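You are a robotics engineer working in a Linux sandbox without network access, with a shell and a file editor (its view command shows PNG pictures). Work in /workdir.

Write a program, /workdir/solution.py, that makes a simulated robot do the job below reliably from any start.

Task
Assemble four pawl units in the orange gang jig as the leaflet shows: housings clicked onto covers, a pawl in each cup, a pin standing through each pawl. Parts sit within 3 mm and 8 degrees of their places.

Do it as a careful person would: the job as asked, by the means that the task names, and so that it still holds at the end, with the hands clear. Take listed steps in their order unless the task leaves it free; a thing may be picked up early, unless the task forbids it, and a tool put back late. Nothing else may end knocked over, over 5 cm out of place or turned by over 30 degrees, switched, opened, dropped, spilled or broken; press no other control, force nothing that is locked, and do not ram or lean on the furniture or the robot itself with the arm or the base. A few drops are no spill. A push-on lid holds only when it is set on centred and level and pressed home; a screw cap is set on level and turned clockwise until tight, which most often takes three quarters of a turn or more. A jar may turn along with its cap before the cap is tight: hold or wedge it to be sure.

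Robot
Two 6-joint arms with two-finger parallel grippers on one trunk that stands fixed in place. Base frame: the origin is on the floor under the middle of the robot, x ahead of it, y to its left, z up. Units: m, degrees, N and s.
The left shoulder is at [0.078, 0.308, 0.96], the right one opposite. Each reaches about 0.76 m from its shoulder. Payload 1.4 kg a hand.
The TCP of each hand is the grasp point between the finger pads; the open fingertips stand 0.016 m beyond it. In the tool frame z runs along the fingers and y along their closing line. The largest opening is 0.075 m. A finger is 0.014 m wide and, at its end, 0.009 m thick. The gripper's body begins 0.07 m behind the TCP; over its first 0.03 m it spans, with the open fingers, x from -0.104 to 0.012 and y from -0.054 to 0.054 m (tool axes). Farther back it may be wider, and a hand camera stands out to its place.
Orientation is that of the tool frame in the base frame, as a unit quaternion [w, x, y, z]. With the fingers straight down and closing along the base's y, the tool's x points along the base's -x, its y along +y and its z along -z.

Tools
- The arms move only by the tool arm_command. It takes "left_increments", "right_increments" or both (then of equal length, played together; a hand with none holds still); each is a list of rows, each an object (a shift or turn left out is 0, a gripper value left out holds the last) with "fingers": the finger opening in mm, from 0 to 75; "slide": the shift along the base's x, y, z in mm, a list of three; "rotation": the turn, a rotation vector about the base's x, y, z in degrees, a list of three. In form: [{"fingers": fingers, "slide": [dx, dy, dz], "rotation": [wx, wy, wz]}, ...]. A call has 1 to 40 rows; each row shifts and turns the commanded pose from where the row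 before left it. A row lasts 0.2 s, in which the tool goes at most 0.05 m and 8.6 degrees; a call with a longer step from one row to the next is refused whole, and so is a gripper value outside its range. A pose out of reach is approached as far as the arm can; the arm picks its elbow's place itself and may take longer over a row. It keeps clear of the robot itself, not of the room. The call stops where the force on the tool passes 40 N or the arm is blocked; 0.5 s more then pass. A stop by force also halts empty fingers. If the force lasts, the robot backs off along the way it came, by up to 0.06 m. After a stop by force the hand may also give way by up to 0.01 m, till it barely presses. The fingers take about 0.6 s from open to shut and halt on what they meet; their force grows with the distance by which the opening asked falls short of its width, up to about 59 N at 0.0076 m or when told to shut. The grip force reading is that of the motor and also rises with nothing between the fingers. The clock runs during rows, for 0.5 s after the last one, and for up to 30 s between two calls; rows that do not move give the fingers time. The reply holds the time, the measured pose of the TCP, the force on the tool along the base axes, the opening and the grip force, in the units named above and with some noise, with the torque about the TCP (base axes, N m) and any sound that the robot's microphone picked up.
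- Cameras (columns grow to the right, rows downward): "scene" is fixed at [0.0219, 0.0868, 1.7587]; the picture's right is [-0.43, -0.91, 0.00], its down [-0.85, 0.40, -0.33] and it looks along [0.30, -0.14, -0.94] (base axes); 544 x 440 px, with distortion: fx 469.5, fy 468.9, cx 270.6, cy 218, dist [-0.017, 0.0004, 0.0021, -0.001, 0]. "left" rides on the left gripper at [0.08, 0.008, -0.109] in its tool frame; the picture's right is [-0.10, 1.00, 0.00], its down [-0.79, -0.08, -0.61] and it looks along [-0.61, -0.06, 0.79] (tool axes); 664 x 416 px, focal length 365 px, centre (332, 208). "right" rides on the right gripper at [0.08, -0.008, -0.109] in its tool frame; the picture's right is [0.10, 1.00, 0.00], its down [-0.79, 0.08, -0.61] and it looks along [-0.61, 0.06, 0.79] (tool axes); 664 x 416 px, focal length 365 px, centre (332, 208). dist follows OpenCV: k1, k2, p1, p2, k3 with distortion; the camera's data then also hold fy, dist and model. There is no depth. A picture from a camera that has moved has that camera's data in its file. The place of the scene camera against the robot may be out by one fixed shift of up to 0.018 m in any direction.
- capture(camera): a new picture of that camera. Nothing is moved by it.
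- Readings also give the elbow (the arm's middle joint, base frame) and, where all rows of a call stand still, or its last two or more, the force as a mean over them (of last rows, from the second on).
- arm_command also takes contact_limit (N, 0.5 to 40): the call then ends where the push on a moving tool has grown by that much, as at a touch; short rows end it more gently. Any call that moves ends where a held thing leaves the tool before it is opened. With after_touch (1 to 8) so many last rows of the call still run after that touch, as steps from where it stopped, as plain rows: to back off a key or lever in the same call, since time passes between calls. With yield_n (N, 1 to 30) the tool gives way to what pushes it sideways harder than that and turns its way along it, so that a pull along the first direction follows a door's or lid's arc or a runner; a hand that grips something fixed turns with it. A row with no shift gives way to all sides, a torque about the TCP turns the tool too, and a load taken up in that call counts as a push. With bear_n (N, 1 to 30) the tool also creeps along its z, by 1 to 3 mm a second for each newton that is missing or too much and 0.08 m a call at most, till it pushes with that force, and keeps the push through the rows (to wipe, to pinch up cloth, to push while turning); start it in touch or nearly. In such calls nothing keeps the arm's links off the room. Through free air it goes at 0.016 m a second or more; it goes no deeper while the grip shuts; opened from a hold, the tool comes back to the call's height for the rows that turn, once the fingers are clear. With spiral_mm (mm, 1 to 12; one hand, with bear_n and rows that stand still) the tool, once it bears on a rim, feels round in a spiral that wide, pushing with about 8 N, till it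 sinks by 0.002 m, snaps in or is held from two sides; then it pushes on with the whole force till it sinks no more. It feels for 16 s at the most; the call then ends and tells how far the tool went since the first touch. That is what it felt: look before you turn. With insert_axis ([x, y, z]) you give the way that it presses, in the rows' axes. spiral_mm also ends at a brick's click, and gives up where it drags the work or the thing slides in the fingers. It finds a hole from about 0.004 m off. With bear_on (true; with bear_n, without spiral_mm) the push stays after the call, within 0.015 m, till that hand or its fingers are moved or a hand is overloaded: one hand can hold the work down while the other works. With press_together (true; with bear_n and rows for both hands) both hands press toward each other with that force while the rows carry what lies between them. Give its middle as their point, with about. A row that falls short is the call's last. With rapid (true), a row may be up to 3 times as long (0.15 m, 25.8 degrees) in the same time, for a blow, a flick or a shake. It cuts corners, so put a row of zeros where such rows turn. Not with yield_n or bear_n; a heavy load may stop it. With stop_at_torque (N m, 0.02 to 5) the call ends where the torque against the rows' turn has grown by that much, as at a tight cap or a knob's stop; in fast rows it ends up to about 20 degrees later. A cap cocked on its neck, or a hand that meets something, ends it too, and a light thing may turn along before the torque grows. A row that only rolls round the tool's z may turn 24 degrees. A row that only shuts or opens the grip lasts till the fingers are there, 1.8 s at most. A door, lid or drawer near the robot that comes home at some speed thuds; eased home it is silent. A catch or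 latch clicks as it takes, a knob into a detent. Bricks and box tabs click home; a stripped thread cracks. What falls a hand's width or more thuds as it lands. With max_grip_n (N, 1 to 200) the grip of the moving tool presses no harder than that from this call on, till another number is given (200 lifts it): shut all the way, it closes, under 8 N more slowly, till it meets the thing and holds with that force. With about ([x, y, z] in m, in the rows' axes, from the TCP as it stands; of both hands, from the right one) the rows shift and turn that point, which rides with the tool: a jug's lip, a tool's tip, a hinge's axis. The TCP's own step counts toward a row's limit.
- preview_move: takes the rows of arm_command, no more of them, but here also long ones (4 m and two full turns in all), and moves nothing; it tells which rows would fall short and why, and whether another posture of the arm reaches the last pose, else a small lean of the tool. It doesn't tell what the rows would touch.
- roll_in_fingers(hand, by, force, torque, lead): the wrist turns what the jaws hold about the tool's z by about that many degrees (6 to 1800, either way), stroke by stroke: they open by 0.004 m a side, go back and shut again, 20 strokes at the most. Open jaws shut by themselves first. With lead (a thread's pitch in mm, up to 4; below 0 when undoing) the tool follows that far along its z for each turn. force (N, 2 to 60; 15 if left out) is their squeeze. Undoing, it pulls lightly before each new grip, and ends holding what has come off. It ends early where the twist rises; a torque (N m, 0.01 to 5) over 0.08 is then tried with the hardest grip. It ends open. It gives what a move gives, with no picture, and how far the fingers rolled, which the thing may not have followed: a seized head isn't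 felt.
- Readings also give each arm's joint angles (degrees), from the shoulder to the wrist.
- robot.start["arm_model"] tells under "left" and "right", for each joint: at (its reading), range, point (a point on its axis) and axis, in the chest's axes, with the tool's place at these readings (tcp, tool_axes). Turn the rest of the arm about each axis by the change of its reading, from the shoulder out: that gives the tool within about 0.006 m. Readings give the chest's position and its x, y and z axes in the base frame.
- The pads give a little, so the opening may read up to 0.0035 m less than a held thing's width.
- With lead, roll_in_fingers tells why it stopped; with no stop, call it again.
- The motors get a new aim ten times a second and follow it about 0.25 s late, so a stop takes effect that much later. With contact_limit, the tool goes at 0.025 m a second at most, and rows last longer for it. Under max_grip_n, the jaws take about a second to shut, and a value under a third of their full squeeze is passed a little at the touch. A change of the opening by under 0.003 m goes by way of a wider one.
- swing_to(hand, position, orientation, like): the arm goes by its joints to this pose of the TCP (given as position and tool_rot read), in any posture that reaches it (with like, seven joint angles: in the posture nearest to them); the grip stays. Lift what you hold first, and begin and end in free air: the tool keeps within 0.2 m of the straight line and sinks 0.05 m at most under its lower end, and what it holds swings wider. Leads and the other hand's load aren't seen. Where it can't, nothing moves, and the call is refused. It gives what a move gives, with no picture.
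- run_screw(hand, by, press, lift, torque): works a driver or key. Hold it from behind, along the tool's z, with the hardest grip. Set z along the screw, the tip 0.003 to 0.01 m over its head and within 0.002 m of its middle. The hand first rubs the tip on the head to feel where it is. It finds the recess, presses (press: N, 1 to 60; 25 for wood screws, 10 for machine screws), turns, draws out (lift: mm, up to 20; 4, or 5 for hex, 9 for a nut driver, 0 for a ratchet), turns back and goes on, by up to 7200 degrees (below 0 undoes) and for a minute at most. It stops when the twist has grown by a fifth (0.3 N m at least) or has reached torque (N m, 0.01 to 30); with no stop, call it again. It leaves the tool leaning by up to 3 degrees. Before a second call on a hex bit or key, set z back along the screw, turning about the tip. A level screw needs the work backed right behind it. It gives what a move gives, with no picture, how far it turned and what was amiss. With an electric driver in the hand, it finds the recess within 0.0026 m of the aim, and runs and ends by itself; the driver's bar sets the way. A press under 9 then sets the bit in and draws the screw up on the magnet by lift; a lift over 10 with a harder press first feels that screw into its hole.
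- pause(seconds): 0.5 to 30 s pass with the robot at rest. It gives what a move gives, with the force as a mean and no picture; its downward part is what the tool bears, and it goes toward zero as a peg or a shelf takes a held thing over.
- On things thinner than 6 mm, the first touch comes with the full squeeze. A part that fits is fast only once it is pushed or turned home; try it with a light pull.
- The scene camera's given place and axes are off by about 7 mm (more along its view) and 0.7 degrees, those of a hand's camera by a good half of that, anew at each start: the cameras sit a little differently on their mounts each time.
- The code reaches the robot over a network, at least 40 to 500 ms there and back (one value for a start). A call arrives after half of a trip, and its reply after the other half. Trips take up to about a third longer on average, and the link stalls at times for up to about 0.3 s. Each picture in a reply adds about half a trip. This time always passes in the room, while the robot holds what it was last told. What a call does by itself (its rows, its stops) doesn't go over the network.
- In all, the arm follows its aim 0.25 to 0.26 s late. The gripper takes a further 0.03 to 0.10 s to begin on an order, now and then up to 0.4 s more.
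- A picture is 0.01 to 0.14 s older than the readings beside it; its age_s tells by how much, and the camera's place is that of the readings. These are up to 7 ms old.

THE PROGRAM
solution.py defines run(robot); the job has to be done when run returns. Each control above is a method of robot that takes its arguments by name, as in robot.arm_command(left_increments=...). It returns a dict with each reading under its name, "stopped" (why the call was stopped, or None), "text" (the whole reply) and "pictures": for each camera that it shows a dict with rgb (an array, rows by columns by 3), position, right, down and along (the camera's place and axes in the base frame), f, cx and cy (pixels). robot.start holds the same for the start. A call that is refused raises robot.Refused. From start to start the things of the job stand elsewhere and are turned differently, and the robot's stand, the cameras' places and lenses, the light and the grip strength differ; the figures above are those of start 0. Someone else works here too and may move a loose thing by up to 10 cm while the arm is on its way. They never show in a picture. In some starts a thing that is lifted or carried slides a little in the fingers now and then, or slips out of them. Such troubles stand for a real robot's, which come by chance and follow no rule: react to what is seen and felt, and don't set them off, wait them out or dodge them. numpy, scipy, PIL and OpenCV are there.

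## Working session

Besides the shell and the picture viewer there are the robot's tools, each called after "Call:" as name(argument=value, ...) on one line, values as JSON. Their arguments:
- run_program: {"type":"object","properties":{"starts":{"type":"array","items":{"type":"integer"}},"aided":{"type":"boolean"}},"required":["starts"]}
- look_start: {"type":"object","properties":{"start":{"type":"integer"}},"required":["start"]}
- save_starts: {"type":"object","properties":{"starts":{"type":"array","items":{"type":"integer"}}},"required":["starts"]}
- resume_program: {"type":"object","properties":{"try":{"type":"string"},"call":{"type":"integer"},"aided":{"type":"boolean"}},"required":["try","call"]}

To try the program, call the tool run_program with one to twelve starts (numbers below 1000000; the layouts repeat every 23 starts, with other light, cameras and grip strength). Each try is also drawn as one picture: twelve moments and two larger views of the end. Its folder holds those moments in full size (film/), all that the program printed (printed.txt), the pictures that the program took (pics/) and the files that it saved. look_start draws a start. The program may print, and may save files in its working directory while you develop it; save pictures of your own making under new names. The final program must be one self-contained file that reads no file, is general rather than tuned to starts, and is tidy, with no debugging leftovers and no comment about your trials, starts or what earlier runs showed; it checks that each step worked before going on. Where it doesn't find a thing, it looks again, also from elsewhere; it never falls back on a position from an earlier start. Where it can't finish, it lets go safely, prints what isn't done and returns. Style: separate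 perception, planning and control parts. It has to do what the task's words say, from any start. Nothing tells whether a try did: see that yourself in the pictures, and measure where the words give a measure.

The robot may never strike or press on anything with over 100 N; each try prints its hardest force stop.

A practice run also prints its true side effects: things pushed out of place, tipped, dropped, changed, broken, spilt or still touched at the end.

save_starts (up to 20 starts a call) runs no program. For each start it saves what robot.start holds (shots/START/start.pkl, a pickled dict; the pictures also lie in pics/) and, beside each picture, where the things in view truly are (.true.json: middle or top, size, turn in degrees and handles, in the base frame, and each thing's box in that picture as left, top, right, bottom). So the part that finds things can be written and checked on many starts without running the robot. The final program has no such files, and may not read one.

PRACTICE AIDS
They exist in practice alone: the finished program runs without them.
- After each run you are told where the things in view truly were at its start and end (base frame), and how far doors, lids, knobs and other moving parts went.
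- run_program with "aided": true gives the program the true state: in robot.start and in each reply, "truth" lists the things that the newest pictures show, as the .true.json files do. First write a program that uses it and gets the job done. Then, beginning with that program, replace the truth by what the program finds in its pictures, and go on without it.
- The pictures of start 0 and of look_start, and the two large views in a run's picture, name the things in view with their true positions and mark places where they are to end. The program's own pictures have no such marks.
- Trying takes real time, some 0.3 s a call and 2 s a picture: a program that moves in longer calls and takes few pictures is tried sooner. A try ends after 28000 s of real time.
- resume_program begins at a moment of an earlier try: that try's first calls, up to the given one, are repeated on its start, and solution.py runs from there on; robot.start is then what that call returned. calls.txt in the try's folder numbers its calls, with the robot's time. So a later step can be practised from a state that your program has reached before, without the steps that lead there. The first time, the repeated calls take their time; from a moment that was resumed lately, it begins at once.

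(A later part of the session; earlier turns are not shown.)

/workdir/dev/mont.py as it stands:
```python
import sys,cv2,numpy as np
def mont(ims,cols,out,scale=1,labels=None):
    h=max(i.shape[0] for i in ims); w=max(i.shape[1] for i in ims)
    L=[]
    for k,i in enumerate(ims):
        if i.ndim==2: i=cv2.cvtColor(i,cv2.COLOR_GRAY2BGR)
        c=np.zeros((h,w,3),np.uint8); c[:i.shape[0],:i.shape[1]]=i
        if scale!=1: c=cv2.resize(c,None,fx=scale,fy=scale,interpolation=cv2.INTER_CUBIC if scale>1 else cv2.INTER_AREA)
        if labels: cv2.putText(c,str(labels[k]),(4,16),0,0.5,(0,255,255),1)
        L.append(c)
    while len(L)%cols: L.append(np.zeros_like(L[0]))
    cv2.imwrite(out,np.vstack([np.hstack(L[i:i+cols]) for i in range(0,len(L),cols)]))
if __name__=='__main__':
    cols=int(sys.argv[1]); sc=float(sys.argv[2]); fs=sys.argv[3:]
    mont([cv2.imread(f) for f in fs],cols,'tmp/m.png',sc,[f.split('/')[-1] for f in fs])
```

```bash
cd /workdir; D=$(ls -d runs/* | tail -1); echo $D; grep -c cmd $D/printed.txt; grep -E "skip" $D/printed.txt; grep -vE "^(left|right|chest|time|skip)" $D/printed.txt | head -20
```

```text
runs/005_start0
134
skip jig -30 30 0 0.25
skip jig -30 -10 20 0.28
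skip jig 0 -15 0 0.26
skip station -30 -20 0 0.19500000000000006
skip station -30 30 0 0.19500000000000006
skip housing 100 30 0 0.17000000000000004
skip pawls -90 0 -10 0.18500000000000003
skip pawls 50 10 10 0.18500000000000003
skip pawls 90 0 15 0.19000000000000003
skip pawl 70 10 15 0.17000000000000007
skip pawl -70 10 -15 0.16500000000000006
skip pawl 70 10 15 0.17000000000000007
skip pawl -70 10 -15 0.16500000000000006
skip jig 30 30 0 0.25
skip jig 30 -10 -20 0.28
skip jig 0 -15 0 0.26
skip cover -100 35 0 0.15000000000000002
skip cover 0 42 0 0.14500000000000002
skip cover 100 35 0 0.15000000000000002
skip pins -90 0 -10 0.17500000000000002
skip pins 90 0 15 0.18000000000000002
```

```bash
cd /workdir; cp runs/005_start0/log.pkl dev/data1.pkl; python3 - <<'E'
import sys; sys.path.insert(0,'dev')
from mont import *; import pickle
L=pickle.load(open('dev/data1.pkl','rb'))
print([(i,l['tag'],l['side'][0]) for i,l in enumerate(L)])
I=[i for i,l in enumerate(L) if l['tag'] in('jig','station')]
mont([L[i]['pic']['rgb'][:,:,::-1] for i in I],4,'tmp/m.png',0.66,I)
I=[i for i,l in enumerate(L) if l['tag'] in('housing',)]
mont([L[i]['pic']['rgb'][10:250,200:460,::-1] for i in I],4,'tmp/a.png',1.8,I)
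I=[i for i,l in enumerate(L) if l['tag'] in('cover',)]
mont([L[i]['pic']['rgb'][10:230,200:460,::-1] for i in I][:12],4,'tmp/b.png',1.8,I)
E
```

```text
[(0, 'jig', 'l'), (1, 'jig', 'l'), (2, 'jig', 'l'), (3, 'jig', 'l'), (4, 'jig', 'l'), (5, 'jig', 'l'), (6, 'jig', 'l'), (7, 'jig', 'l'), (8, 'jig', 'l'), (9, 'jig', 'l'), (10, 'station', 'l'), (11, 'station', 'l'), (12, 'station', 'l'), (13, 'station', 'l'), (14, 'housing', 'l'), (15, 'housing', 'l'), (16, 'housing', 'l'), (17, 'housing', 'l'), (18, 'housing', 'l'), (19, 'housing', 'l'), (20, 'housing', 'l'), (21, 'housing', 'l'), (22, 'housing', 'l'), (23, 'housing', 'l'), (24, 'housing2', 'l'), (25, 'housing2', 'l'), (26, 'housing2', 'l'), (27, 'housing2', 'l'), (28, 'housing2', 'l'), (29, 'housing2', 'l'), (30, 'pawls', 'l'), (31, 'pawls', 'l'), (32, 'pawls', 'l'), (33, 'pawl', 'l'), (34, 'pawl', 'l'), (35, 'pawl', 'l'), (36, 'pawl', 'l'), (37, 'jig', 'r'), (38, 'jig', 'r'), (39, 'jig', 'r'), (40, 'jig', 'r'), (41, 'jig', 'r'), (42, 'jig', 'r'), (43, 'jig', 'r'), (44, 'jig', 'r'), (45, 'jig', 'r'), (46, 'jig', 'r'), (47, 'cover', 'r'), (48, 'cover', 'r'), (49, 'cover', 'r'), (50, 'cover', 'r'), (51, 'cover', 'r'), (52, 'cover', 'r'), (53, 'cover', 'r'), (54, 'cover', 'r'), (55, 'cover', 'r'), (56, 'cover', 'r'), (57, 'cover', 'r'), (58, 'cover', 'r'), (59, 'cover', 'r'), (60, 'pins', 'r'), (61, 'pins', 'r'), (62, 'pins', 'r'), (63, 'pins', 'r'), (64, 'leaflet', 'r'), (65, 'leaflet', 'r'), (66, 'leaflet', 'r')]
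```

View /workdir/tmp/m.png

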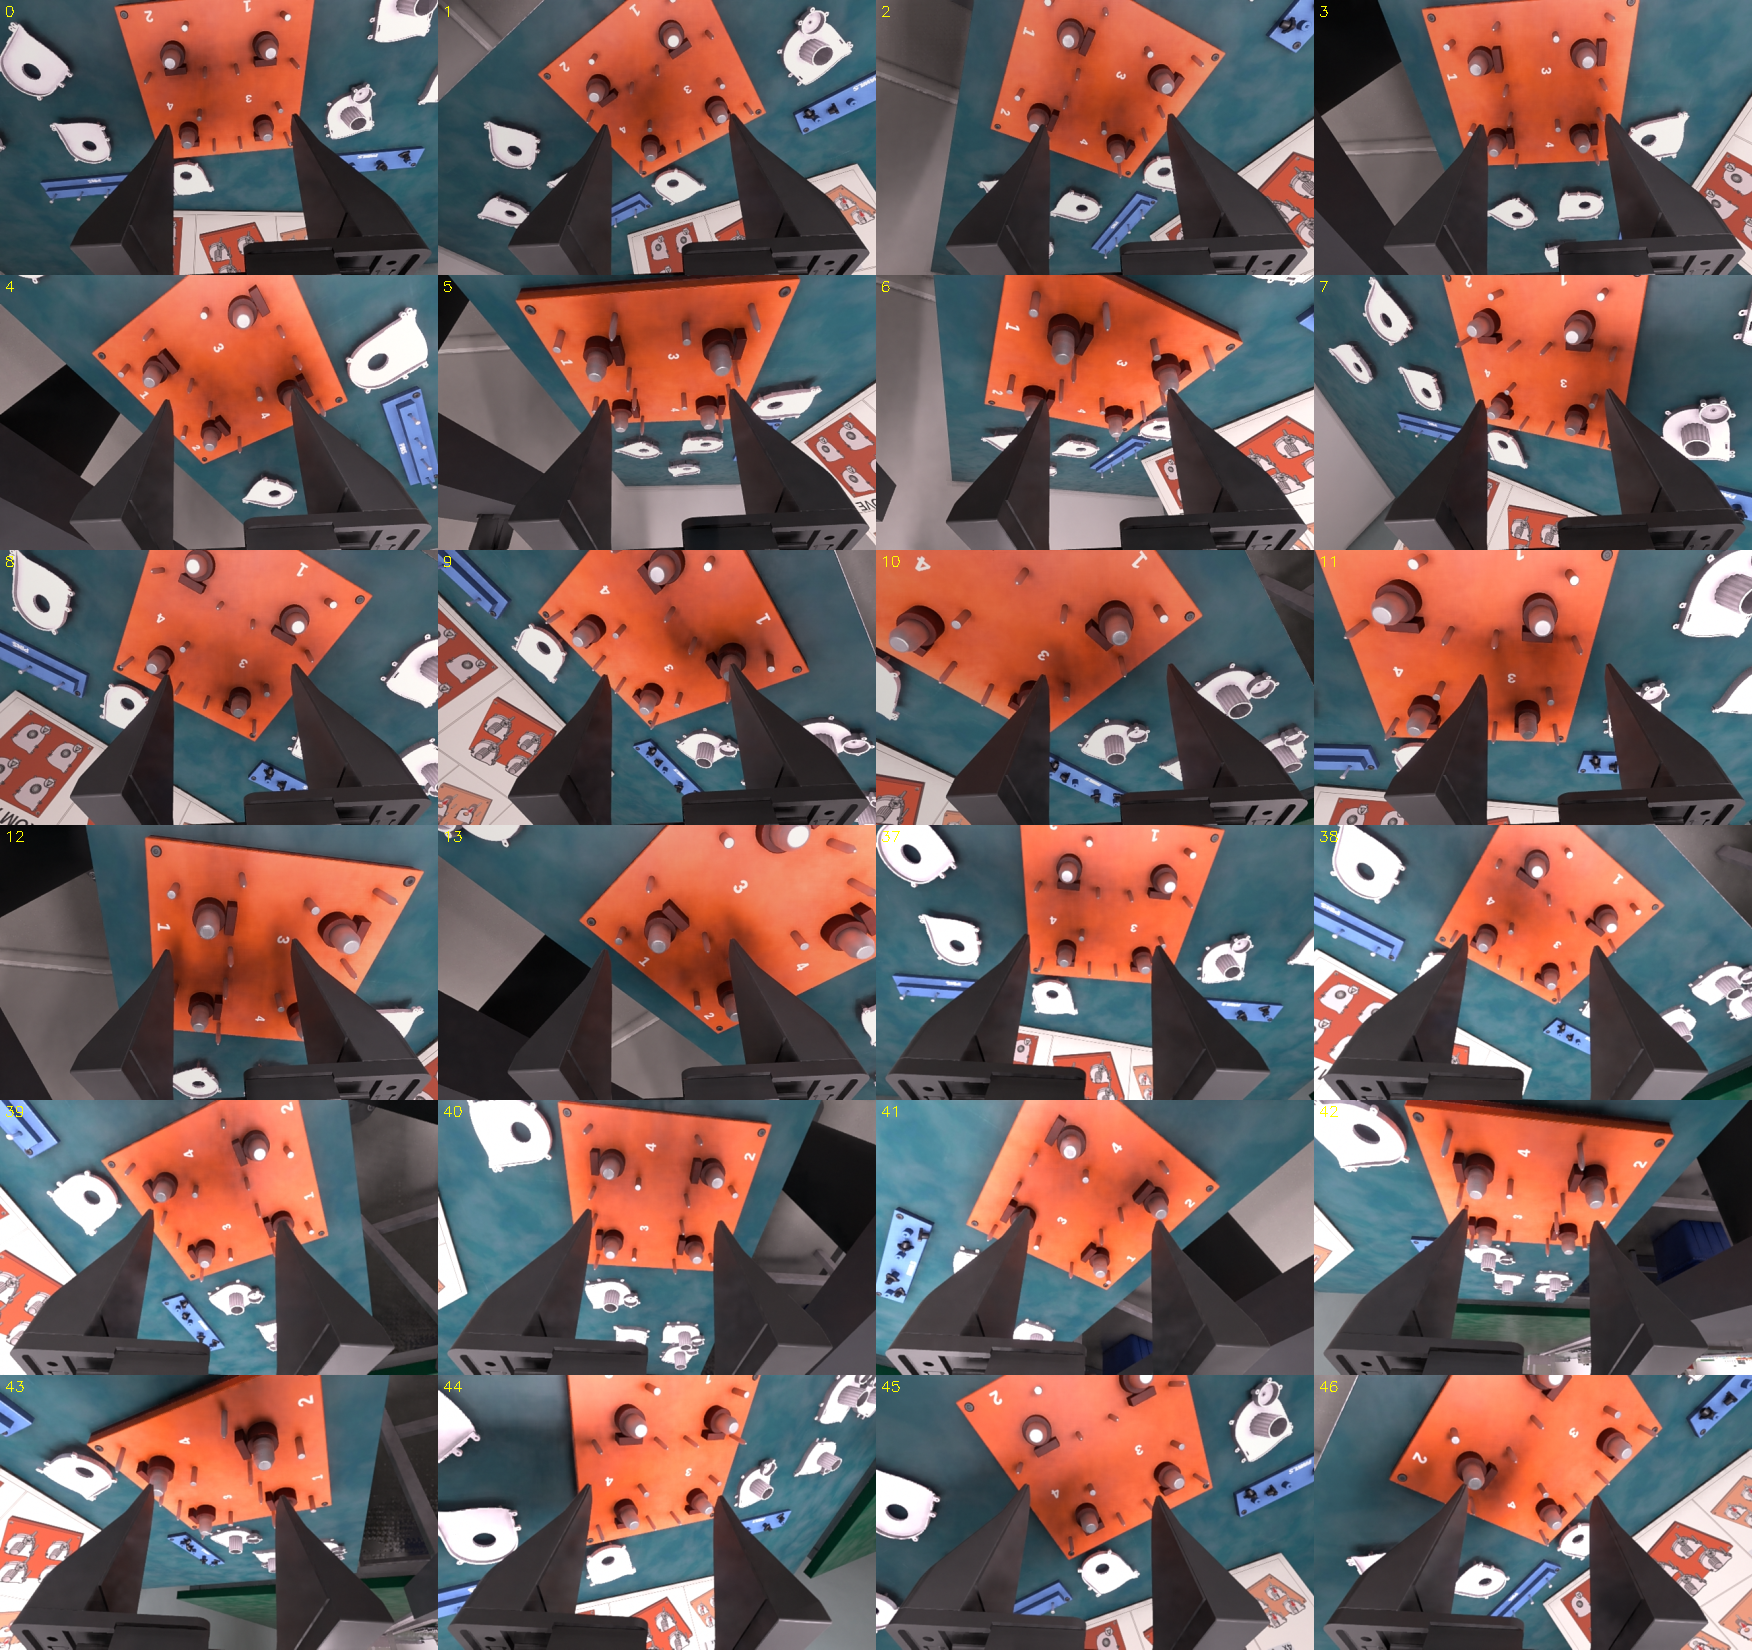

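View /workdir/tmp/a.png

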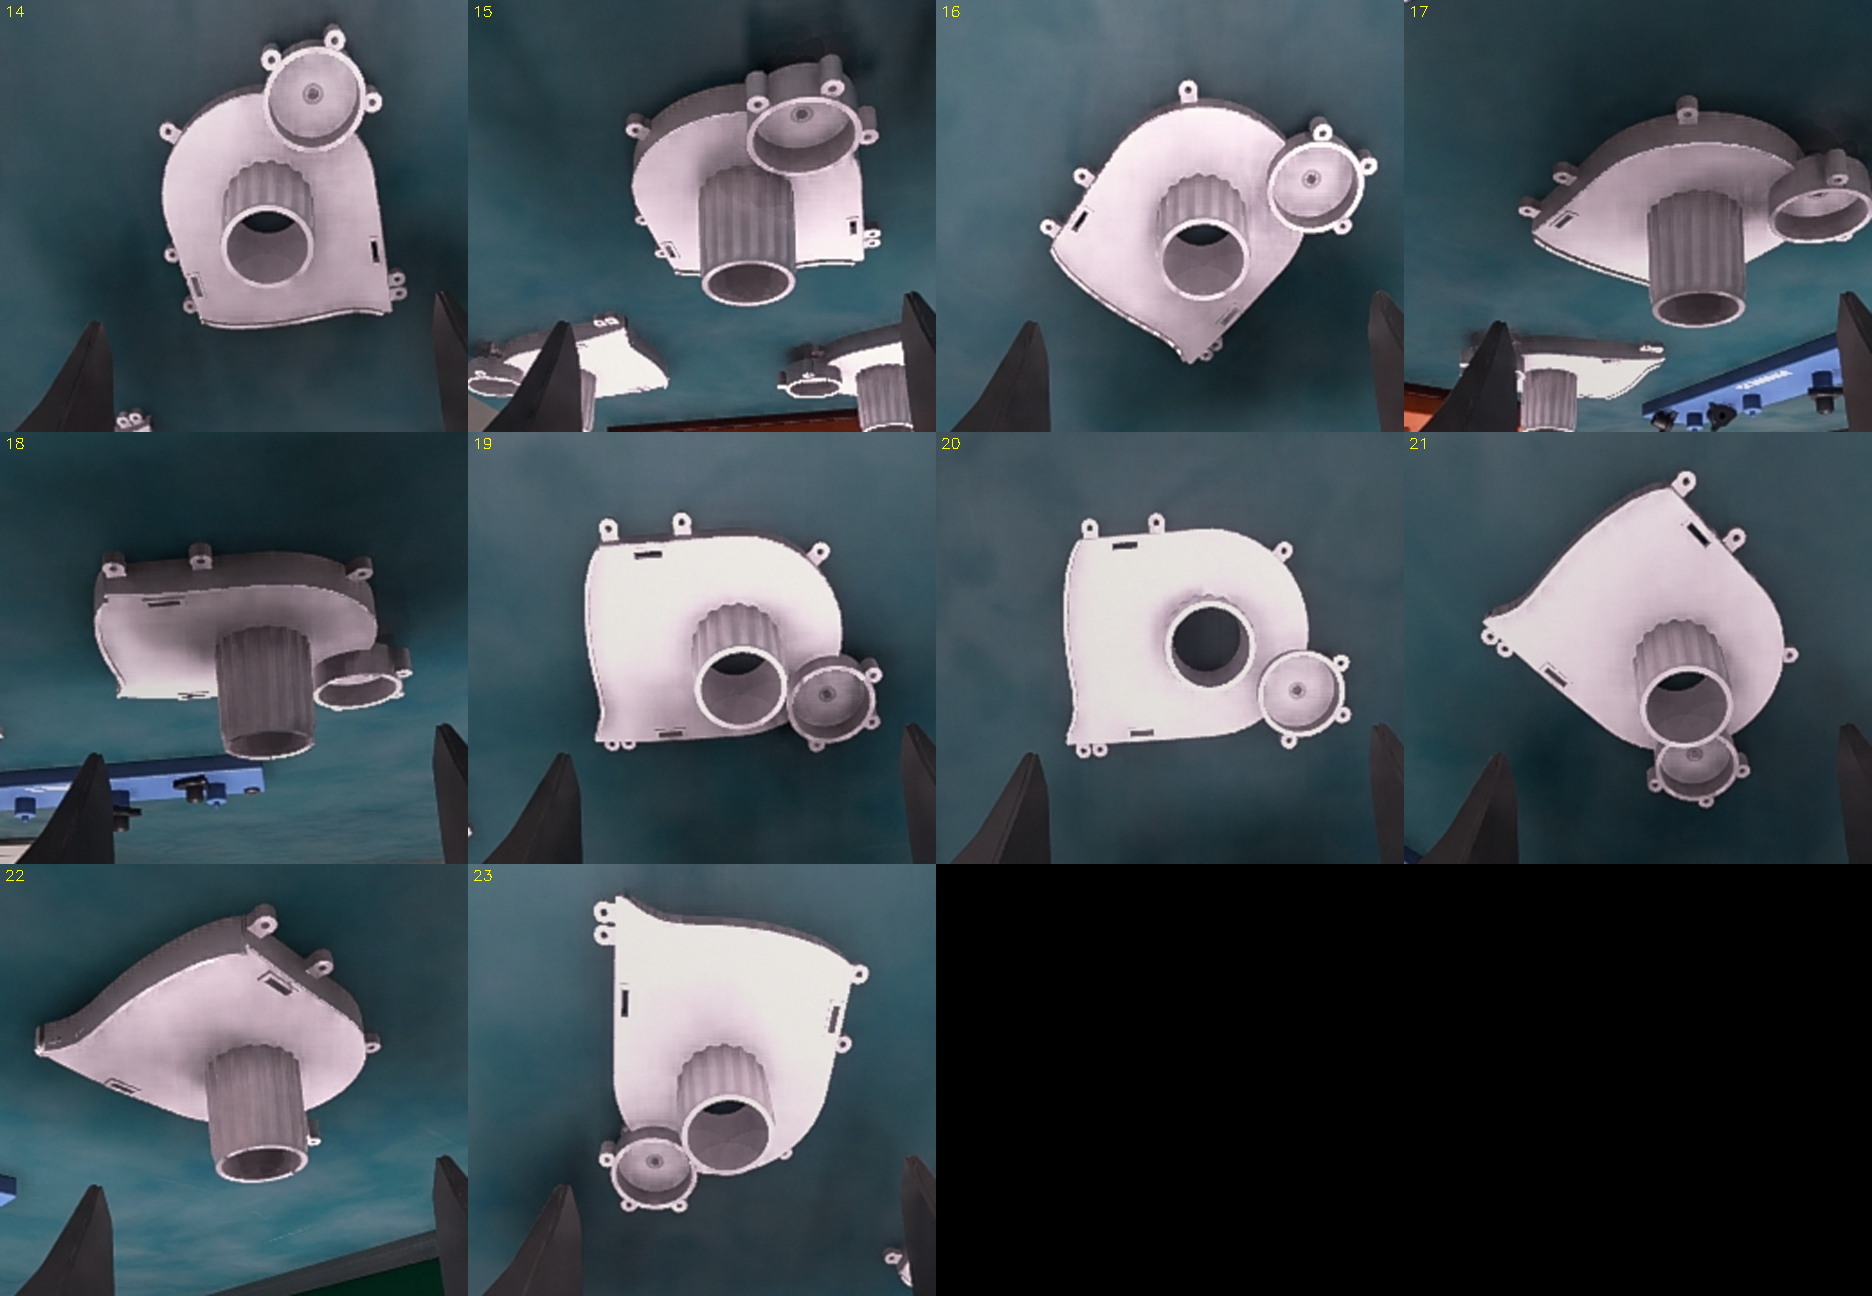

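View /workdir/tmp/b.png

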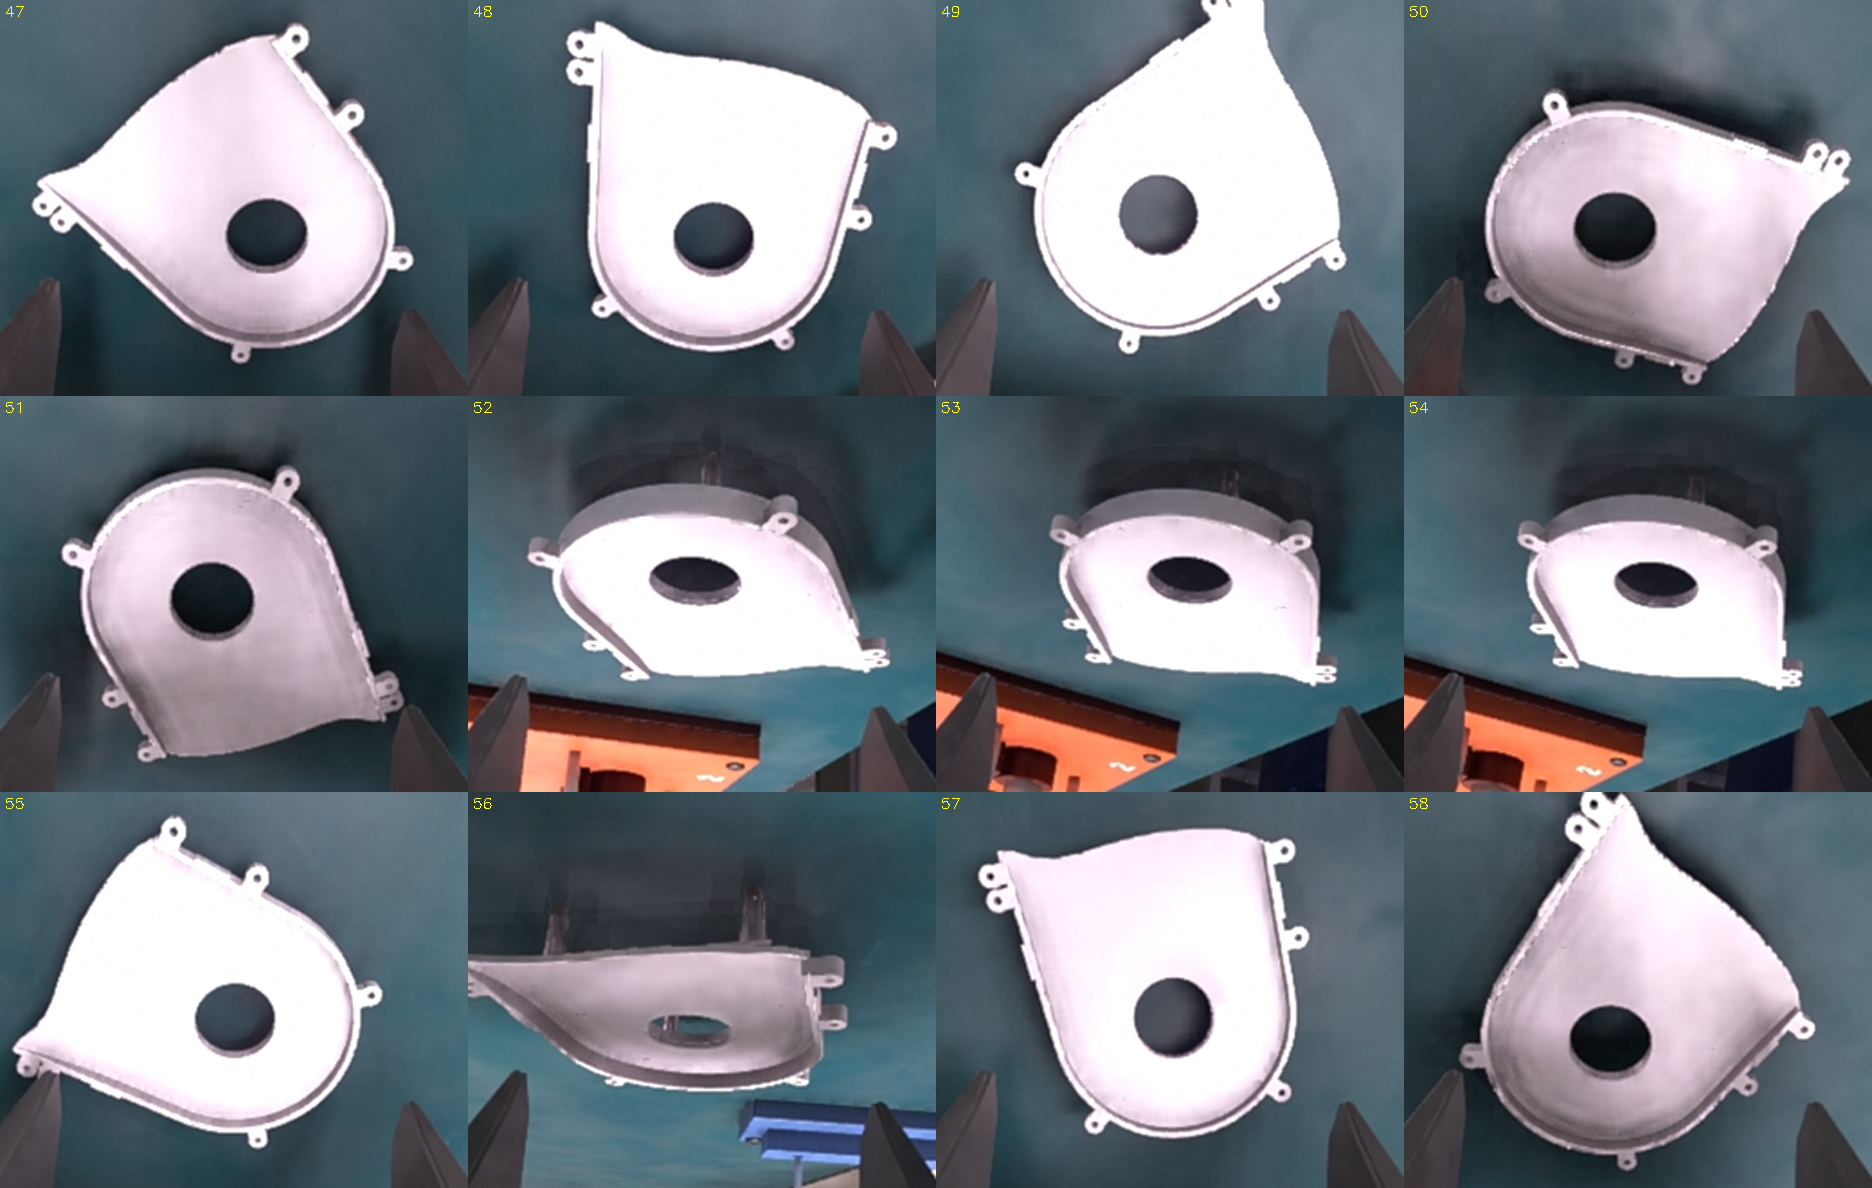

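```bash
cd /workdir; mkdir -p src; cat > src/a_head.py <<'E'
"""Assemble four pawl units in the orange gang jig.

The file has four parts: geometry and models, perception, planning, and control.
Lengths are in millimetres; poses are 4x4 matrices; a twist is (shift, rotation vector).
"""
import itertools

import cv2
import numpy as np
from scipy.ndimage import gaussian_filter1d
from scipy.spatial.transform import Rotation

DEG = np.pi / 180
UP = np.array([0.0, 0.0, 1.0])


# ============================================================================
# Geometry
# ============================================================================

def skew(v):
    return np.array([[0, -v[2], v[1]], [v[2], 0, -v[0]], [-v[1], v[0], 0]], float)


def rot(vector):
    """Rotation matrix of a rotation vector in radians."""
    angle = float(np.linalg.norm(vector))
    if angle < 1e-12:
        return np.eye(3)
    k = skew(np.asarray(vector) / angle)
    return np.eye(3) + np.sin(angle) * k + (1 - np.cos(angle)) * k @ k


def rotvec(matrix):
    return Rotation.from_matrix(matrix[:3, :3]).as_rotvec()


def pose(position=(0, 0, 0), rotation=None):
    result = np.eye(4)
    result[:3, 3] = position
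    if rotation is not None:
        result[:3, :3] = rotation
    return result


def flat_pose(x, y, z, yaw=0.0):
    return pose((x, y, z), rot((0, 0, yaw * DEG)))


def inv(frame):
    return pose(-frame[:3, :3].T @ frame[:3, 3], frame[:3, :3].T)


def apply(frame, points):
    return np.asarray(points, float) @ frame[:3, :3].T + frame[:3, 3]


def from_twist(twist):
    return pose(twist[:3], rot(twist[3:]))


def to_twist(frame):
    return np.r_[frame[:3, 3], rotvec(frame)]


def adjoint(frame):
    """Carries a twist from the axes of `frame` into its parent's axes."""
    r = frame[:3, :3]
    return np.block([[r, skew(frame[:3, 3]) @ r], [np.zeros((3, 3)), r]])


def unit(vectors):
    vectors = np.asarray(vectors, float)
    return vectors / np.maximum(np.linalg.norm(vectors, axis=-1, keepdims=True), 1e-12)


def wrap(degrees):
    return (degrees + 180) % 360 - 180


def yaw_of(frame):
    return np.arctan2(frame[1, 0] - frame[0, 1], frame[0, 0] + frame[1, 1]) / DEG


def tilt_of(frame):
    return np.arccos(np.clip(frame[2, 2], -1, 1)) / DEG


def spread(shift, turn):
    """Covariance of a twist from standard deviations in millimetres and degrees."""
    return np.diag(np.r_[np.broadcast_to(shift, 3), np.broadcast_to(turn, 3) * DEG] ** 2)

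E
cat > src/b_shape.py <<'E'

# ============================================================================
# Models
# ============================================================================

def circle(x, y, radius, sides=24):
    angles = np.arange(sides) * 2 * np.pi / sides
    return np.c_[x + radius * np.cos(angles), y + radius * np.sin(angles)]


def box(x0, x1, y0, y1):
    return np.array([[x0, y0], [x1, y0], [x1, y1], [x0, y1]], float)


class Solid:
    """A counter-clockwise outline lofted from z0 to z1; a bore removes material instead.

    `rim` names the picture cue that marks its top edge, `side` the cue of its silhouette.
    """

    def __init__(self, outline, z0, z1, top=None, rim=None, side=None, bore=False):
        self.low = np.asarray(outline, float)
        self.high = self.low if top is None else np.asarray(top, float)
        self.z0, self.z1, self.rim, self.side, self.bore = z0, z1, rim, side, bore

    def edges(self):
        """Yields (from, to, normal of one face, normal of the other, cue, is a rim)."""
        low = np.c_[self.low, np.full(len(self.low), self.z0)]
        high = np.c_[self.high, np.broadcast_to(self.z1, len(self.high))]
        low_next, high_next = np.roll(low, -1, 0), np.roll(high, -1, 0)
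        faces = unit(np.cross(low_next + high_next - low - high, high + high_next - low - low_next))
        if self.bore:
            faces = -faces
        for i, face in enumerate(faces):
            if self.rim or self.side:
                yield high[i], high_next[i], face, UP, self.rim or self.side, bool(self.rim)
            if self.side:
                yield low[i], low_next[i], face, -UP, self.side, False
                yield low[i], high[i], face, faces[i - 1], self.side, False


class Shape:
    """A rigid model: voxels that tell what it hides, and edge samples to find it by."""

    def __init__(self, solids, voxel, spacing, dark=False):
        self.solids, self.voxel, self.dark = solids, voxel, dark
        self.corners = np.vstack([np.c_[outline, np.broadcast_to(z, len(outline))]
                                  for s in solids if not s.bore
                                  for outline, z in ((s.low, s.z0), (s.high, s.z1))])
        self.low = self.corners.min(0) - 2 * voxel
        self.high = self.corners.max(0) + 2 * voxel
        self._fill_voxels()
        self._sample_edges(spacing)

    def _fill_voxels(self):
        nx, ny, nz = np.ceil((self.high - self.low) / self.voxel).astype(int) + 1
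        self.grid = np.zeros((nz, ny, nx), np.uint8)
        for solid in self.solids:
            z1 = np.min(solid.z1)
            for k in range(nz):
                share = (self.low[2] + k * self.voxel - solid.z0) / (z1 - solid.z0)
                if 0 <= share <= 1:
                    outline = solid.low + share * (solid.high - solid.low)
                    cells = np.round((outline - self.low[:2]) / self.voxel * 16).astype(np.int32)
                    cv2.fillPoly(self.grid[k], [cells], int(not solid.bore), shift=4)

    def _sample_edges(self, spacing):
        rows, cues = [], []
        for solid in self.solids:
            for start, end, first, second, cue, rim in solid.edges():
                length = np.linalg.norm(end - start)
                count = max(1, int(length / spacing + 0.37))
                for share in (np.arange(count) + 0.5) / count:
                    rows.append(np.r_[start + share * (end - start), unit(end - start),
                                      first, second, rim, length / count])
                    cues.append(cue)
        table = np.array(rows).reshape(-1, 14)
        self.points, self.tangents, self.first, self.second = np.split(table[:, :12], 4, axis=1)
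        self.rim, self.length, self.cues = table[:, 12] > 0, table[:, 13], np.array(cues)

    def contains(self, points):
        cells = np.round((points - self.low) / self.voxel).astype(int)
        cells = np.clip(cells, 0, np.array(self.grid.shape[::-1]) - 1)
        return self.grid[cells[..., 2], cells[..., 1], cells[..., 0]] > 0

    def blocks(self, eye, directions, far):
        """Whether rays from `eye` meet the shape before the distances `far`."""
        with np.errstate(divide="ignore", invalid="ignore"):
            a, b = (self.low - eye) / directions, (self.high - eye) / directions
        enter = np.maximum(np.minimum(a, b).max(1), 0)
        leave = np.minimum(np.maximum(a, b).min(1), far)
        hit = np.zeros(len(directions), bool)
        rays = np.nonzero(leave > enter)[0]
        if len(rays):
            steps = int(min(90, (leave - enter)[rays].max() / (1.5 * self.voxel))) + 2
            reach = np.linspace(enter[rays], leave[rays], steps)
            hit[rays] = self.contains(eye + reach[..., None] * directions[rays]).any(0)
        return hit

E
cat > src/d_track.py <<'E'

# ============================================================================
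# Perception
# ============================================================================

class Body:
    """A shape with an estimated pose; a carried body's pose is given in the camera's axes."""

    def __init__(self, name, shape, frame, cov=None, carried=False):
        self.name, self.shape, self.pose, self.carried = name, shape, frame, carried
        self.cov = np.zeros((6, 6)) if cov is None else cov

    @property
    def position(self):
        return self.pose[:3, 3]


class View:
    """One picture, with the camera's estimated pose and its covariance in the camera's axes."""

    def __init__(self, picture, frame=None, cov=None):
        self.rgb = np.asarray(picture["rgb"], np.float32)
        self.focal = np.array([picture["f"], picture.get("fy") or picture["f"]], float)
        self.centre = np.array([picture["cx"], picture["cy"]], float) - 0.5
        dist = picture.get("dist")
        self.dist = np.zeros(5) if dist is None else np.asarray(dist, float)
        self.size = np.array(self.rgb.shape[1::-1])
        self.pose = camera_pose(picture) if frame is None else frame
        self.cov = np.zeros((6, 6)) if cov is None else cov
        self._cues = {}

    def pixels(self, points):
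        """Projects points given in the camera's axes."""
        xy = points[..., :2] / np.maximum(points[..., 2:], 1e-3)
        if self.dist.any():
            k1, k2, p1, p2, k3 = self.dist[:5]
            x, y = xy[..., 0], xy[..., 1]
            r2 = np.minimum(x * x + y * y, 2.0)
            radial = 1 + r2 * (k1 + r2 * (k2 + r2 * k3))
            xy = np.stack([x * radial + 2 * p1 * x * y + p2 * (r2 + 2 * x * x),
                           y * radial + 2 * p2 * x * y + p1 * (r2 + 2 * y * y)], -1)
        return xy * self.focal + self.centre

    def project(self, points):
        return self.pixels(apply(inv(self.pose), points))

    def inside(self, pixels, margin=0):
        return np.all((pixels >= margin) & (pixels <= self.size - 1 - margin), axis=-1)

    def to_camera(self, body):
        return body.pose if body.carried else inv(self.pose) @ body.pose

    def cue(self, name):
        """A grey picture in which the named material is brighter than what lies around it."""
        if name not in self._cues:
            red, green, blue = np.moveaxis(self.rgb, -1, 0)
            self._cues[name] = np.ascontiguousarray({
                "white": lambda: (red + green + blue) / 6 + self.rgb.min(-1) / 2,
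                "orange": lambda: red,
                "blue": lambda: (green + blue) / 2,
                "dark": lambda: -(green + blue + red / 2) / 2.5,
                "on orange": lambda: -red,
                "any": lambda: (red + green + blue) / 3,
            }[name]())
        return self._cues[name]


def camera_pose(picture):
    axes = np.c_[picture["right"], picture["down"], picture["along"]]
    u, _, vt = np.linalg.svd(axes)
    return pose(1000 * np.asarray(picture["position"], float), u @ vt)


def sample(image, pixels):
    pixels = np.asarray(pixels, np.float32)
    return cv2.remap(image, pixels[..., 0], pixels[..., 1], cv2.INTER_LINEAR,
                     borderMode=cv2.BORDER_REPLICATE)


def hidden(view, points, bodies, beyond=False):
    """Whether bodies lie in front of points (camera's axes), or anywhere on their sight lines."""
    distance = np.linalg.norm(points, axis=1)
    rays = points / distance[:, None]
    blocked = np.zeros(len(points), bool)
    for body in bodies:
        back = inv(view.to_camera(body))
        free = np.nonzero(~blocked)[0]
        far = np.inf if beyond else distance[free]
        blocked[free] = body.shape.blocks(back[:3, 3], rays[free] @ back[:3, :3].T, far)
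    return blocked


class Edges:
    """The edge samples of one body that a view can show."""

    def __init__(self, view, body, scene):
        shape, frame = body.shape, view.to_camera(body)
        turn = frame[:3, :3].T
        points = apply(frame, shape.points)
        first, second = shape.first @ turn, shape.second @ turn
        facing_first, facing_second = (first * points).sum(1) < 0, (second * points).sum(1) < 0
        usable = np.where(shape.rim, facing_second, facing_first != facing_second)
        usable &= (points[:, 2] > 15) & view.inside(view.pixels(points), 4)
        index = np.nonzero(usable)[0]
        points, rim = points[index], shape.rim[index, None]
        across = unit(np.cross(points, shape.tangents[index] @ turn))
        flank = np.where(rim, shape.first[index] * (1, 1, 0) @ turn, first[index] + second[index])
        across *= np.sign((across * flank).sum(1))[:, None]
        lift = 1.3 * shape.voxel
        outer = points + lift * np.where(rim, unit(flank) * 0.5 + second[index], across)
        others = [other for other in scene if other is not body]
        keep = ~hidden(view, outer - 0.5 * lift * unit(points), [body])
        keep[keep] &= ~hidden(view, outer[keep] * 0.99, others)
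        near = [other for other in others if other.carried]
        for side in (-1, 1):
            beside = points[keep] * (0.99 + 0 * side) + side * 0.008 * points[keep, 2:] * across[keep]
            keep[keep] &= ~hidden(view, beside, near)
        if shape.dark:
            dark = [other for other in others if other.shape.dark] + [body]
            beside = points + np.maximum(1.5 * lift, 0.004 * points[:, 2:]) * across
            keep[keep] &= ~hidden(view, beside[keep], dark, beyond=True)
        self.view, self.body, self.index = view, body, index[keep]
        self.across = across[keep] @ turn.T
        self.cues = shape.cues[self.index]
        self.update()

    def update(self):
        """Projects the samples anew; `by_body` and `by_camera` give pixel shifts per twist."""
        view, shape = self.view, self.body.shape
        frame = view.to_camera(self.body)
        turn = frame[:3, :3]
        local = shape.points[self.index]
        points = apply(frame, local)
        self.pixels = view.pixels(points)
        along = view.pixels(points + 0.1 * shape.tangents[self.index] @ turn.T) - self.pixels
        outward = view.pixels(points + 0.1 * self.across @ turn.T) - self.pixels
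        normals = unit(along[:, ::-1] * (1, -1))
        self.normals = normals * np.where((normals * outward).sum(1) < 0, -1, 1)[:, None]
        self.extent = np.linalg.norm(along, axis=1) * 10 * shape.length[self.index]
        scaled = self.normals * view.focal / points[:, 2:]
        gradient = np.c_[scaled, -(scaled * points[:, :2]).sum(1) / points[:, 2]]
        self.by_point = gradient @ turn
        self.by_body = np.c_[self.by_point, np.cross(local, self.by_point)]
        self.by_camera = -np.c_[gradient, np.cross(points, gradient)] * (not self.body.carried)

    def search(self, reach):
        """Offset, in pixels along the normal, and strength of the likeliest edge at each sample."""
        count = len(self.index)
        if not count:
            return np.zeros(0), np.zeros(0)
        reach = np.broadcast_to(reach, count)
        half = int(2 * reach.max()) + 6
        offsets = np.arange(-half, half + 1) * 0.5
        line = self.pixels[:, None] + offsets[:, None] * self.normals[:, None]
        sideways = (self.normals[:, ::-1] * (1, -1) * np.minimum(self.extent / 3, 1.5)[:, None])[:, None]
        profile = np.zeros(line.shape[:2], np.float32)
        for cue in set(self.cues):
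            rows = self.cues == cue
            profile[rows] = sum(sample(self.view.cue(cue), line[rows] + k * sideways[rows])
                                for k in (-1, 0, 1)) / 3
        slope = -2 * gaussian_filter1d(profile, 1.2, axis=1, order=1)
        slope[self.cues == "any"] = np.abs(slope[self.cues == "any"])
        contrast = slope / (np.abs(gaussian_filter1d(profile, 3, axis=1)) + 25)
        peak = np.zeros(slope.shape, bool)
        peak[:, 1:-1] = (slope[:, 1:-1] >= slope[:, :-2]) & (slope[:, 1:-1] > slope[:, 2:])
        peak &= (np.abs(offsets) <= reach[:, None]) & self.view.inside(line, 1)
        merit = peak * np.sqrt(np.clip(contrast, 0, 0.4)) * np.exp(-(offsets / reach[:, None]) ** 2)
        rows, best = np.arange(count), np.clip(merit.argmax(1), 1, 2 * half - 1)
        before, at, after = (slope[rows, best + k] for k in (-1, 0, 1))
        fine = np.clip((before - after) / np.minimum(before - 2 * at + after, -1e-6) / 2, -1, 1)
        strength = np.clip((contrast[rows, best] - 0.025) / 0.07, 0, 1) * (merit[rows, best] > 0)
        return offsets[best] + 0.5 * fine, strength


def cov_root(cov):
    values, vectors = np.linalg.eigh(cov)
    return vectors * np.sqrt(np.maximum(values, 0))


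def fit(view, bodies, scene, reaches=(10, 7, 5, 3.5, 2.5, 2, 2)):
    """Refines the poses of camera and bodies until the bodies' edges lie on the picture's.

    Returns, for each body, the share of its visible edge that was found, and that edge's length.
    """
    nodes = [view] + list(bodies)
    priors = [node.pose for node in nodes]
    roots = [cov_root(node.cov) for node in nodes]
    state = np.zeros(6 * len(nodes))
    edges, information = [], np.eye(len(state))
    for step, reach in enumerate(reaches):
        if step in (0, len(reaches) // 2):
            edges = [Edges(view, body, scene) for body in bodies]
        blocks = []
        for k, edge in enumerate(edges, 1):
            rows = np.zeros((len(edge.index), len(state)))
            rows[:, :6] = edge.by_camera @ roots[0]
            rows[:, 6 * k:6 * k + 6] = edge.by_body @ roots[k]
            offsets, strength = edge.search(np.clip(3 * np.linalg.norm(rows, axis=1), 2, reach))
            weights = strength * edge.extent / 3 / max(1.0, edge.extent.sum() / 600) ** 0.5
            blocks.append((rows, offsets, weights))
        rows, offsets, weights = (np.concatenate(part) for part in zip(*blocks))
        change = np.zeros(len(state))
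        for scale in reach * np.array([0.6, 0.4, 0.3, 0.25]):
            robust = weights / (1 + ((offsets - rows @ change) / scale) ** 2) ** 2 / max(0.5, reach / 4) ** 2
            information = np.eye(len(state)) + rows.T @ (rows * robust[:, None])
            change = np.linalg.solve(information, rows.T @ (robust * offsets) - state)
        state += change
        for node, prior, root, part in zip(nodes, priors, roots, state.reshape(-1, 6)):
            node.pose = prior @ from_twist(root @ part)
        for edge in edges:
            edge.update()
    posterior = np.linalg.inv(information)
    for k, (node, root) in enumerate(zip(nodes, roots)):
        node.cov = root @ posterior[6 * k:6 * k + 6, 6 * k:6 * k + 6] @ root.T
    return [agreement(edge) for edge in edges]


def agreement(edges):
    offsets, strength = edges.search(2.0)
    length = edges.extent.sum()
    found = (edges.extent * np.minimum(1, 2 * strength) * np.exp(-(offsets / 1.2) ** 2)).sum()
    return found / max(length, 1e-6), length

E
cat > dev/common.py <<'E'
import sys,pickle,os,glob
sys.path.insert(0,'/workdir/dev')
for _f in ['a_head','b_shape','d_track']:
    exec(compile(open(f'/workdir/src/{_f}.py').read(),_f,'exec'))
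from mont import mont
np.set_printoptions(precision=2,suppress=True,linewidth=170)
def overlay(view,bodies,scene,scale=2,crop=None,gamma=0.8):
    im=(255*(view.rgb[:,:,::-1]/255)**gamma).astype(np.uint8)
    im=cv2.resize(im,None,fx=scale,fy=scale,interpolation=cv2.INTER_CUBIC)
    for b in bodies:
        e=Edges(view,b,scene); o,s=e.search(2.0)
        for p,oo,ss in zip(e.pixels,o,s):
            q=np.round(((p+0.5)*scale-0.5)*16).astype(int)
            cv2.circle(im,tuple(q),12,(0,255,0) if ss>0.3 and abs(oo)<0.8 else (255,0,255),-1,cv2.LINE_AA,4)
    if crop is not None:
        x0,x1,y0,y1=[int(c*scale) for c in crop]; im=im[max(0,y0):y1,max(0,x0):x1]
    return im
def crop_at(view,pt,w,h=None):
    h=h or w; c=view.project(np.array(pt)); c=np.clip(c,[w,h],view.size-[w,h]); return (c[0]-w,c[0]+w,c[1]-h,c[1]+h)
def rectify(view,frame,z,xr,yr,res,grid=10,gamma=0.8):
    # picture: x up, y left
    xs=np.arange(xr[1],xr[0],-res); ys=np.arange(yr[1],yr[0],-res)
    X,Y=np.meshgrid(xs,ys,indexing='ij'); P=apply(frame,np.stack([X,Y,np.full_like(X,z)],-1))
    px=view.project(P).astype(np.float32)
    im=cv2.remap((255*(view.rgb[:,:,::-1]/255)**gamma).astype(np.uint8),px[...,0],px[...,1],cv2.INTER_CUBIC)
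    if grid:
        o=im.copy()
        for x in np.arange(np.ceil(xr[0]/grid)*grid,xr[1],grid):
            r=int(round((xr[1]-x)/res)); cv2.line(o,(0,r),(im.shape[1],r),(0,200,0),1); cv2.putText(im,f'{x:g}',(0,r-2),0,0.4,(0,255,255),1)
        for y in np.arange(np.ceil(yr[0]/grid)*grid,yr[1],grid):
            c=int(round((yr[1]-y)/res)); cv2.line(o,(c,0),(c,im.shape[0]),(0,200,0),1); cv2.putText(im,f'{y:g}',(c+2,im.shape[0]-4),0,0.4,(0,255,255),1)
        im=cv2.addWeighted(im,0.7,o,0.3,0)
    return im
E
cat > tmp/t4.py <<'E'
exec(open('dev/common.py').read())
L=pickle.load(open('dev/data1.pkl','rb'))
H=101
plate=Shape([Solid(box(-H,H,-H,H),0,12,rim='orange')],1.0,2.0)
ims=[];out={}
for i,l in enumerate(L):
    if l['tag'] not in('jig','station'): continue
    v=View(l['pic'],cov=spread(8,3)); p0=v.pose
    J=Body('jig',plate,flat_pose(395,-40,740))
    r=fit(v,[J],[J],(40,40,30,30,20,20,14,10,7,5,3,2,2))
    print(i,np.array(r),(v.pose[:3,3]-p0[:3,3]),rotvec(v.pose@inv(p0))/DEG); out[i]=v.pose
    if i in(0,3,7,8,37,40): ims.append(rectify(v,J.pose,12,(-110,110),(-110,110),0.36,20))
mont(ims,3,'tmp/m.png')
pickle.dump(out,open('tmp/poses0.pkl','wb'))
E
python3 tmp/t4.py
```

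```text
0 [[  0.76 732.87]] [ 10.61 -17.43  -2.96] [3.16 2.33 1.19]
1 [[  0.81 795.11]] [  8.87 -10.43  -0.84] [2.8  2.8  0.79]
2 [[  0.78 809.1 ]] [-1.42  2.83 -7.54] [1.18 1.   0.91]
3 [[  0.7  750.84]] [ 4.39  5.72 -8.16] [1.59 1.66 0.33]
4 [[  0.77 858.64]] [ 7.04 12.47 -9.59] [1.45 1.38 0.82]
5 [[   0.84 1099.1 ]] [ -1.93   2.61 -11.08] [2.1  1.94 0.8 ]
6 [[  0.86 854.33]] [-1.29 -6.11 -9.85] [2.58 1.75 1.03]
7 [[  0.83 702.28]] [ -0.11 -13.85  -0.5 ] [2.38 2.13 0.66]
8 [[  0.72 835.69]] [ 16.56 -13.61  -3.96] [1.96 3.14 0.38]
9 [[  0.76 821.87]] [ 19.62 -15.66  -8.74] [2.68 2.65 0.91]
10 [[  0.88 701.63]] [ 11.8  -14.6  -13.12] [2.59 1.04 0.63]
11 [[  0.87 862.14]] [  1.85 -14.79  -5.5 ] [2.62 1.16 0.92]
12 [[   0.63 1279.76]] [ 0.67  4.17 -6.57] [1.96 0.71 1.48]
13 [[  0.87 725.34]] [10.92  8.95 -4.9 ] [2.88 0.87 1.03]
37 [[  0.73 751.27]] [ 15.38 -10.93  -3.62] [-1.38  2.82 -0.09]
38 [[  0.8  807.83]] [ 16.67 -13.4   -4.25] [-1.07  3.02  0.48]
39 [[  0.75 838.35]] [  5.96 -19.55 -11.82] [0.14 0.93 0.22]
40 [[  0.76 886.76]] [  6.56 -21.16 -13.03] [0.16 0.93 0.2 ]
41 [[  0.76 859.61]] [  8.58 -21.87 -14.2 ] [0.05 1.12 0.37]
42 [[   0.77 1026.72]] [  6.16 -13.57 -11.73] [-0.28  1.13  0.67]
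43 [[  0.83 879.32]] [  7.66 -16.02 -10.23] [-0.68  1.25  0.49]
44 [[  0.79 693.89]] [  0.17 -11.64  -3.3 ] [-0.58  0.89  0.59]
45 [[  0.73 786.84]] [ 13.06 -16.98  -5.47] [0.33 2.3  1.01]
46 [[  0.77 784.87]] [ 14.35 -11.94  -6.58] [-1.24  2.65  0.61]
```

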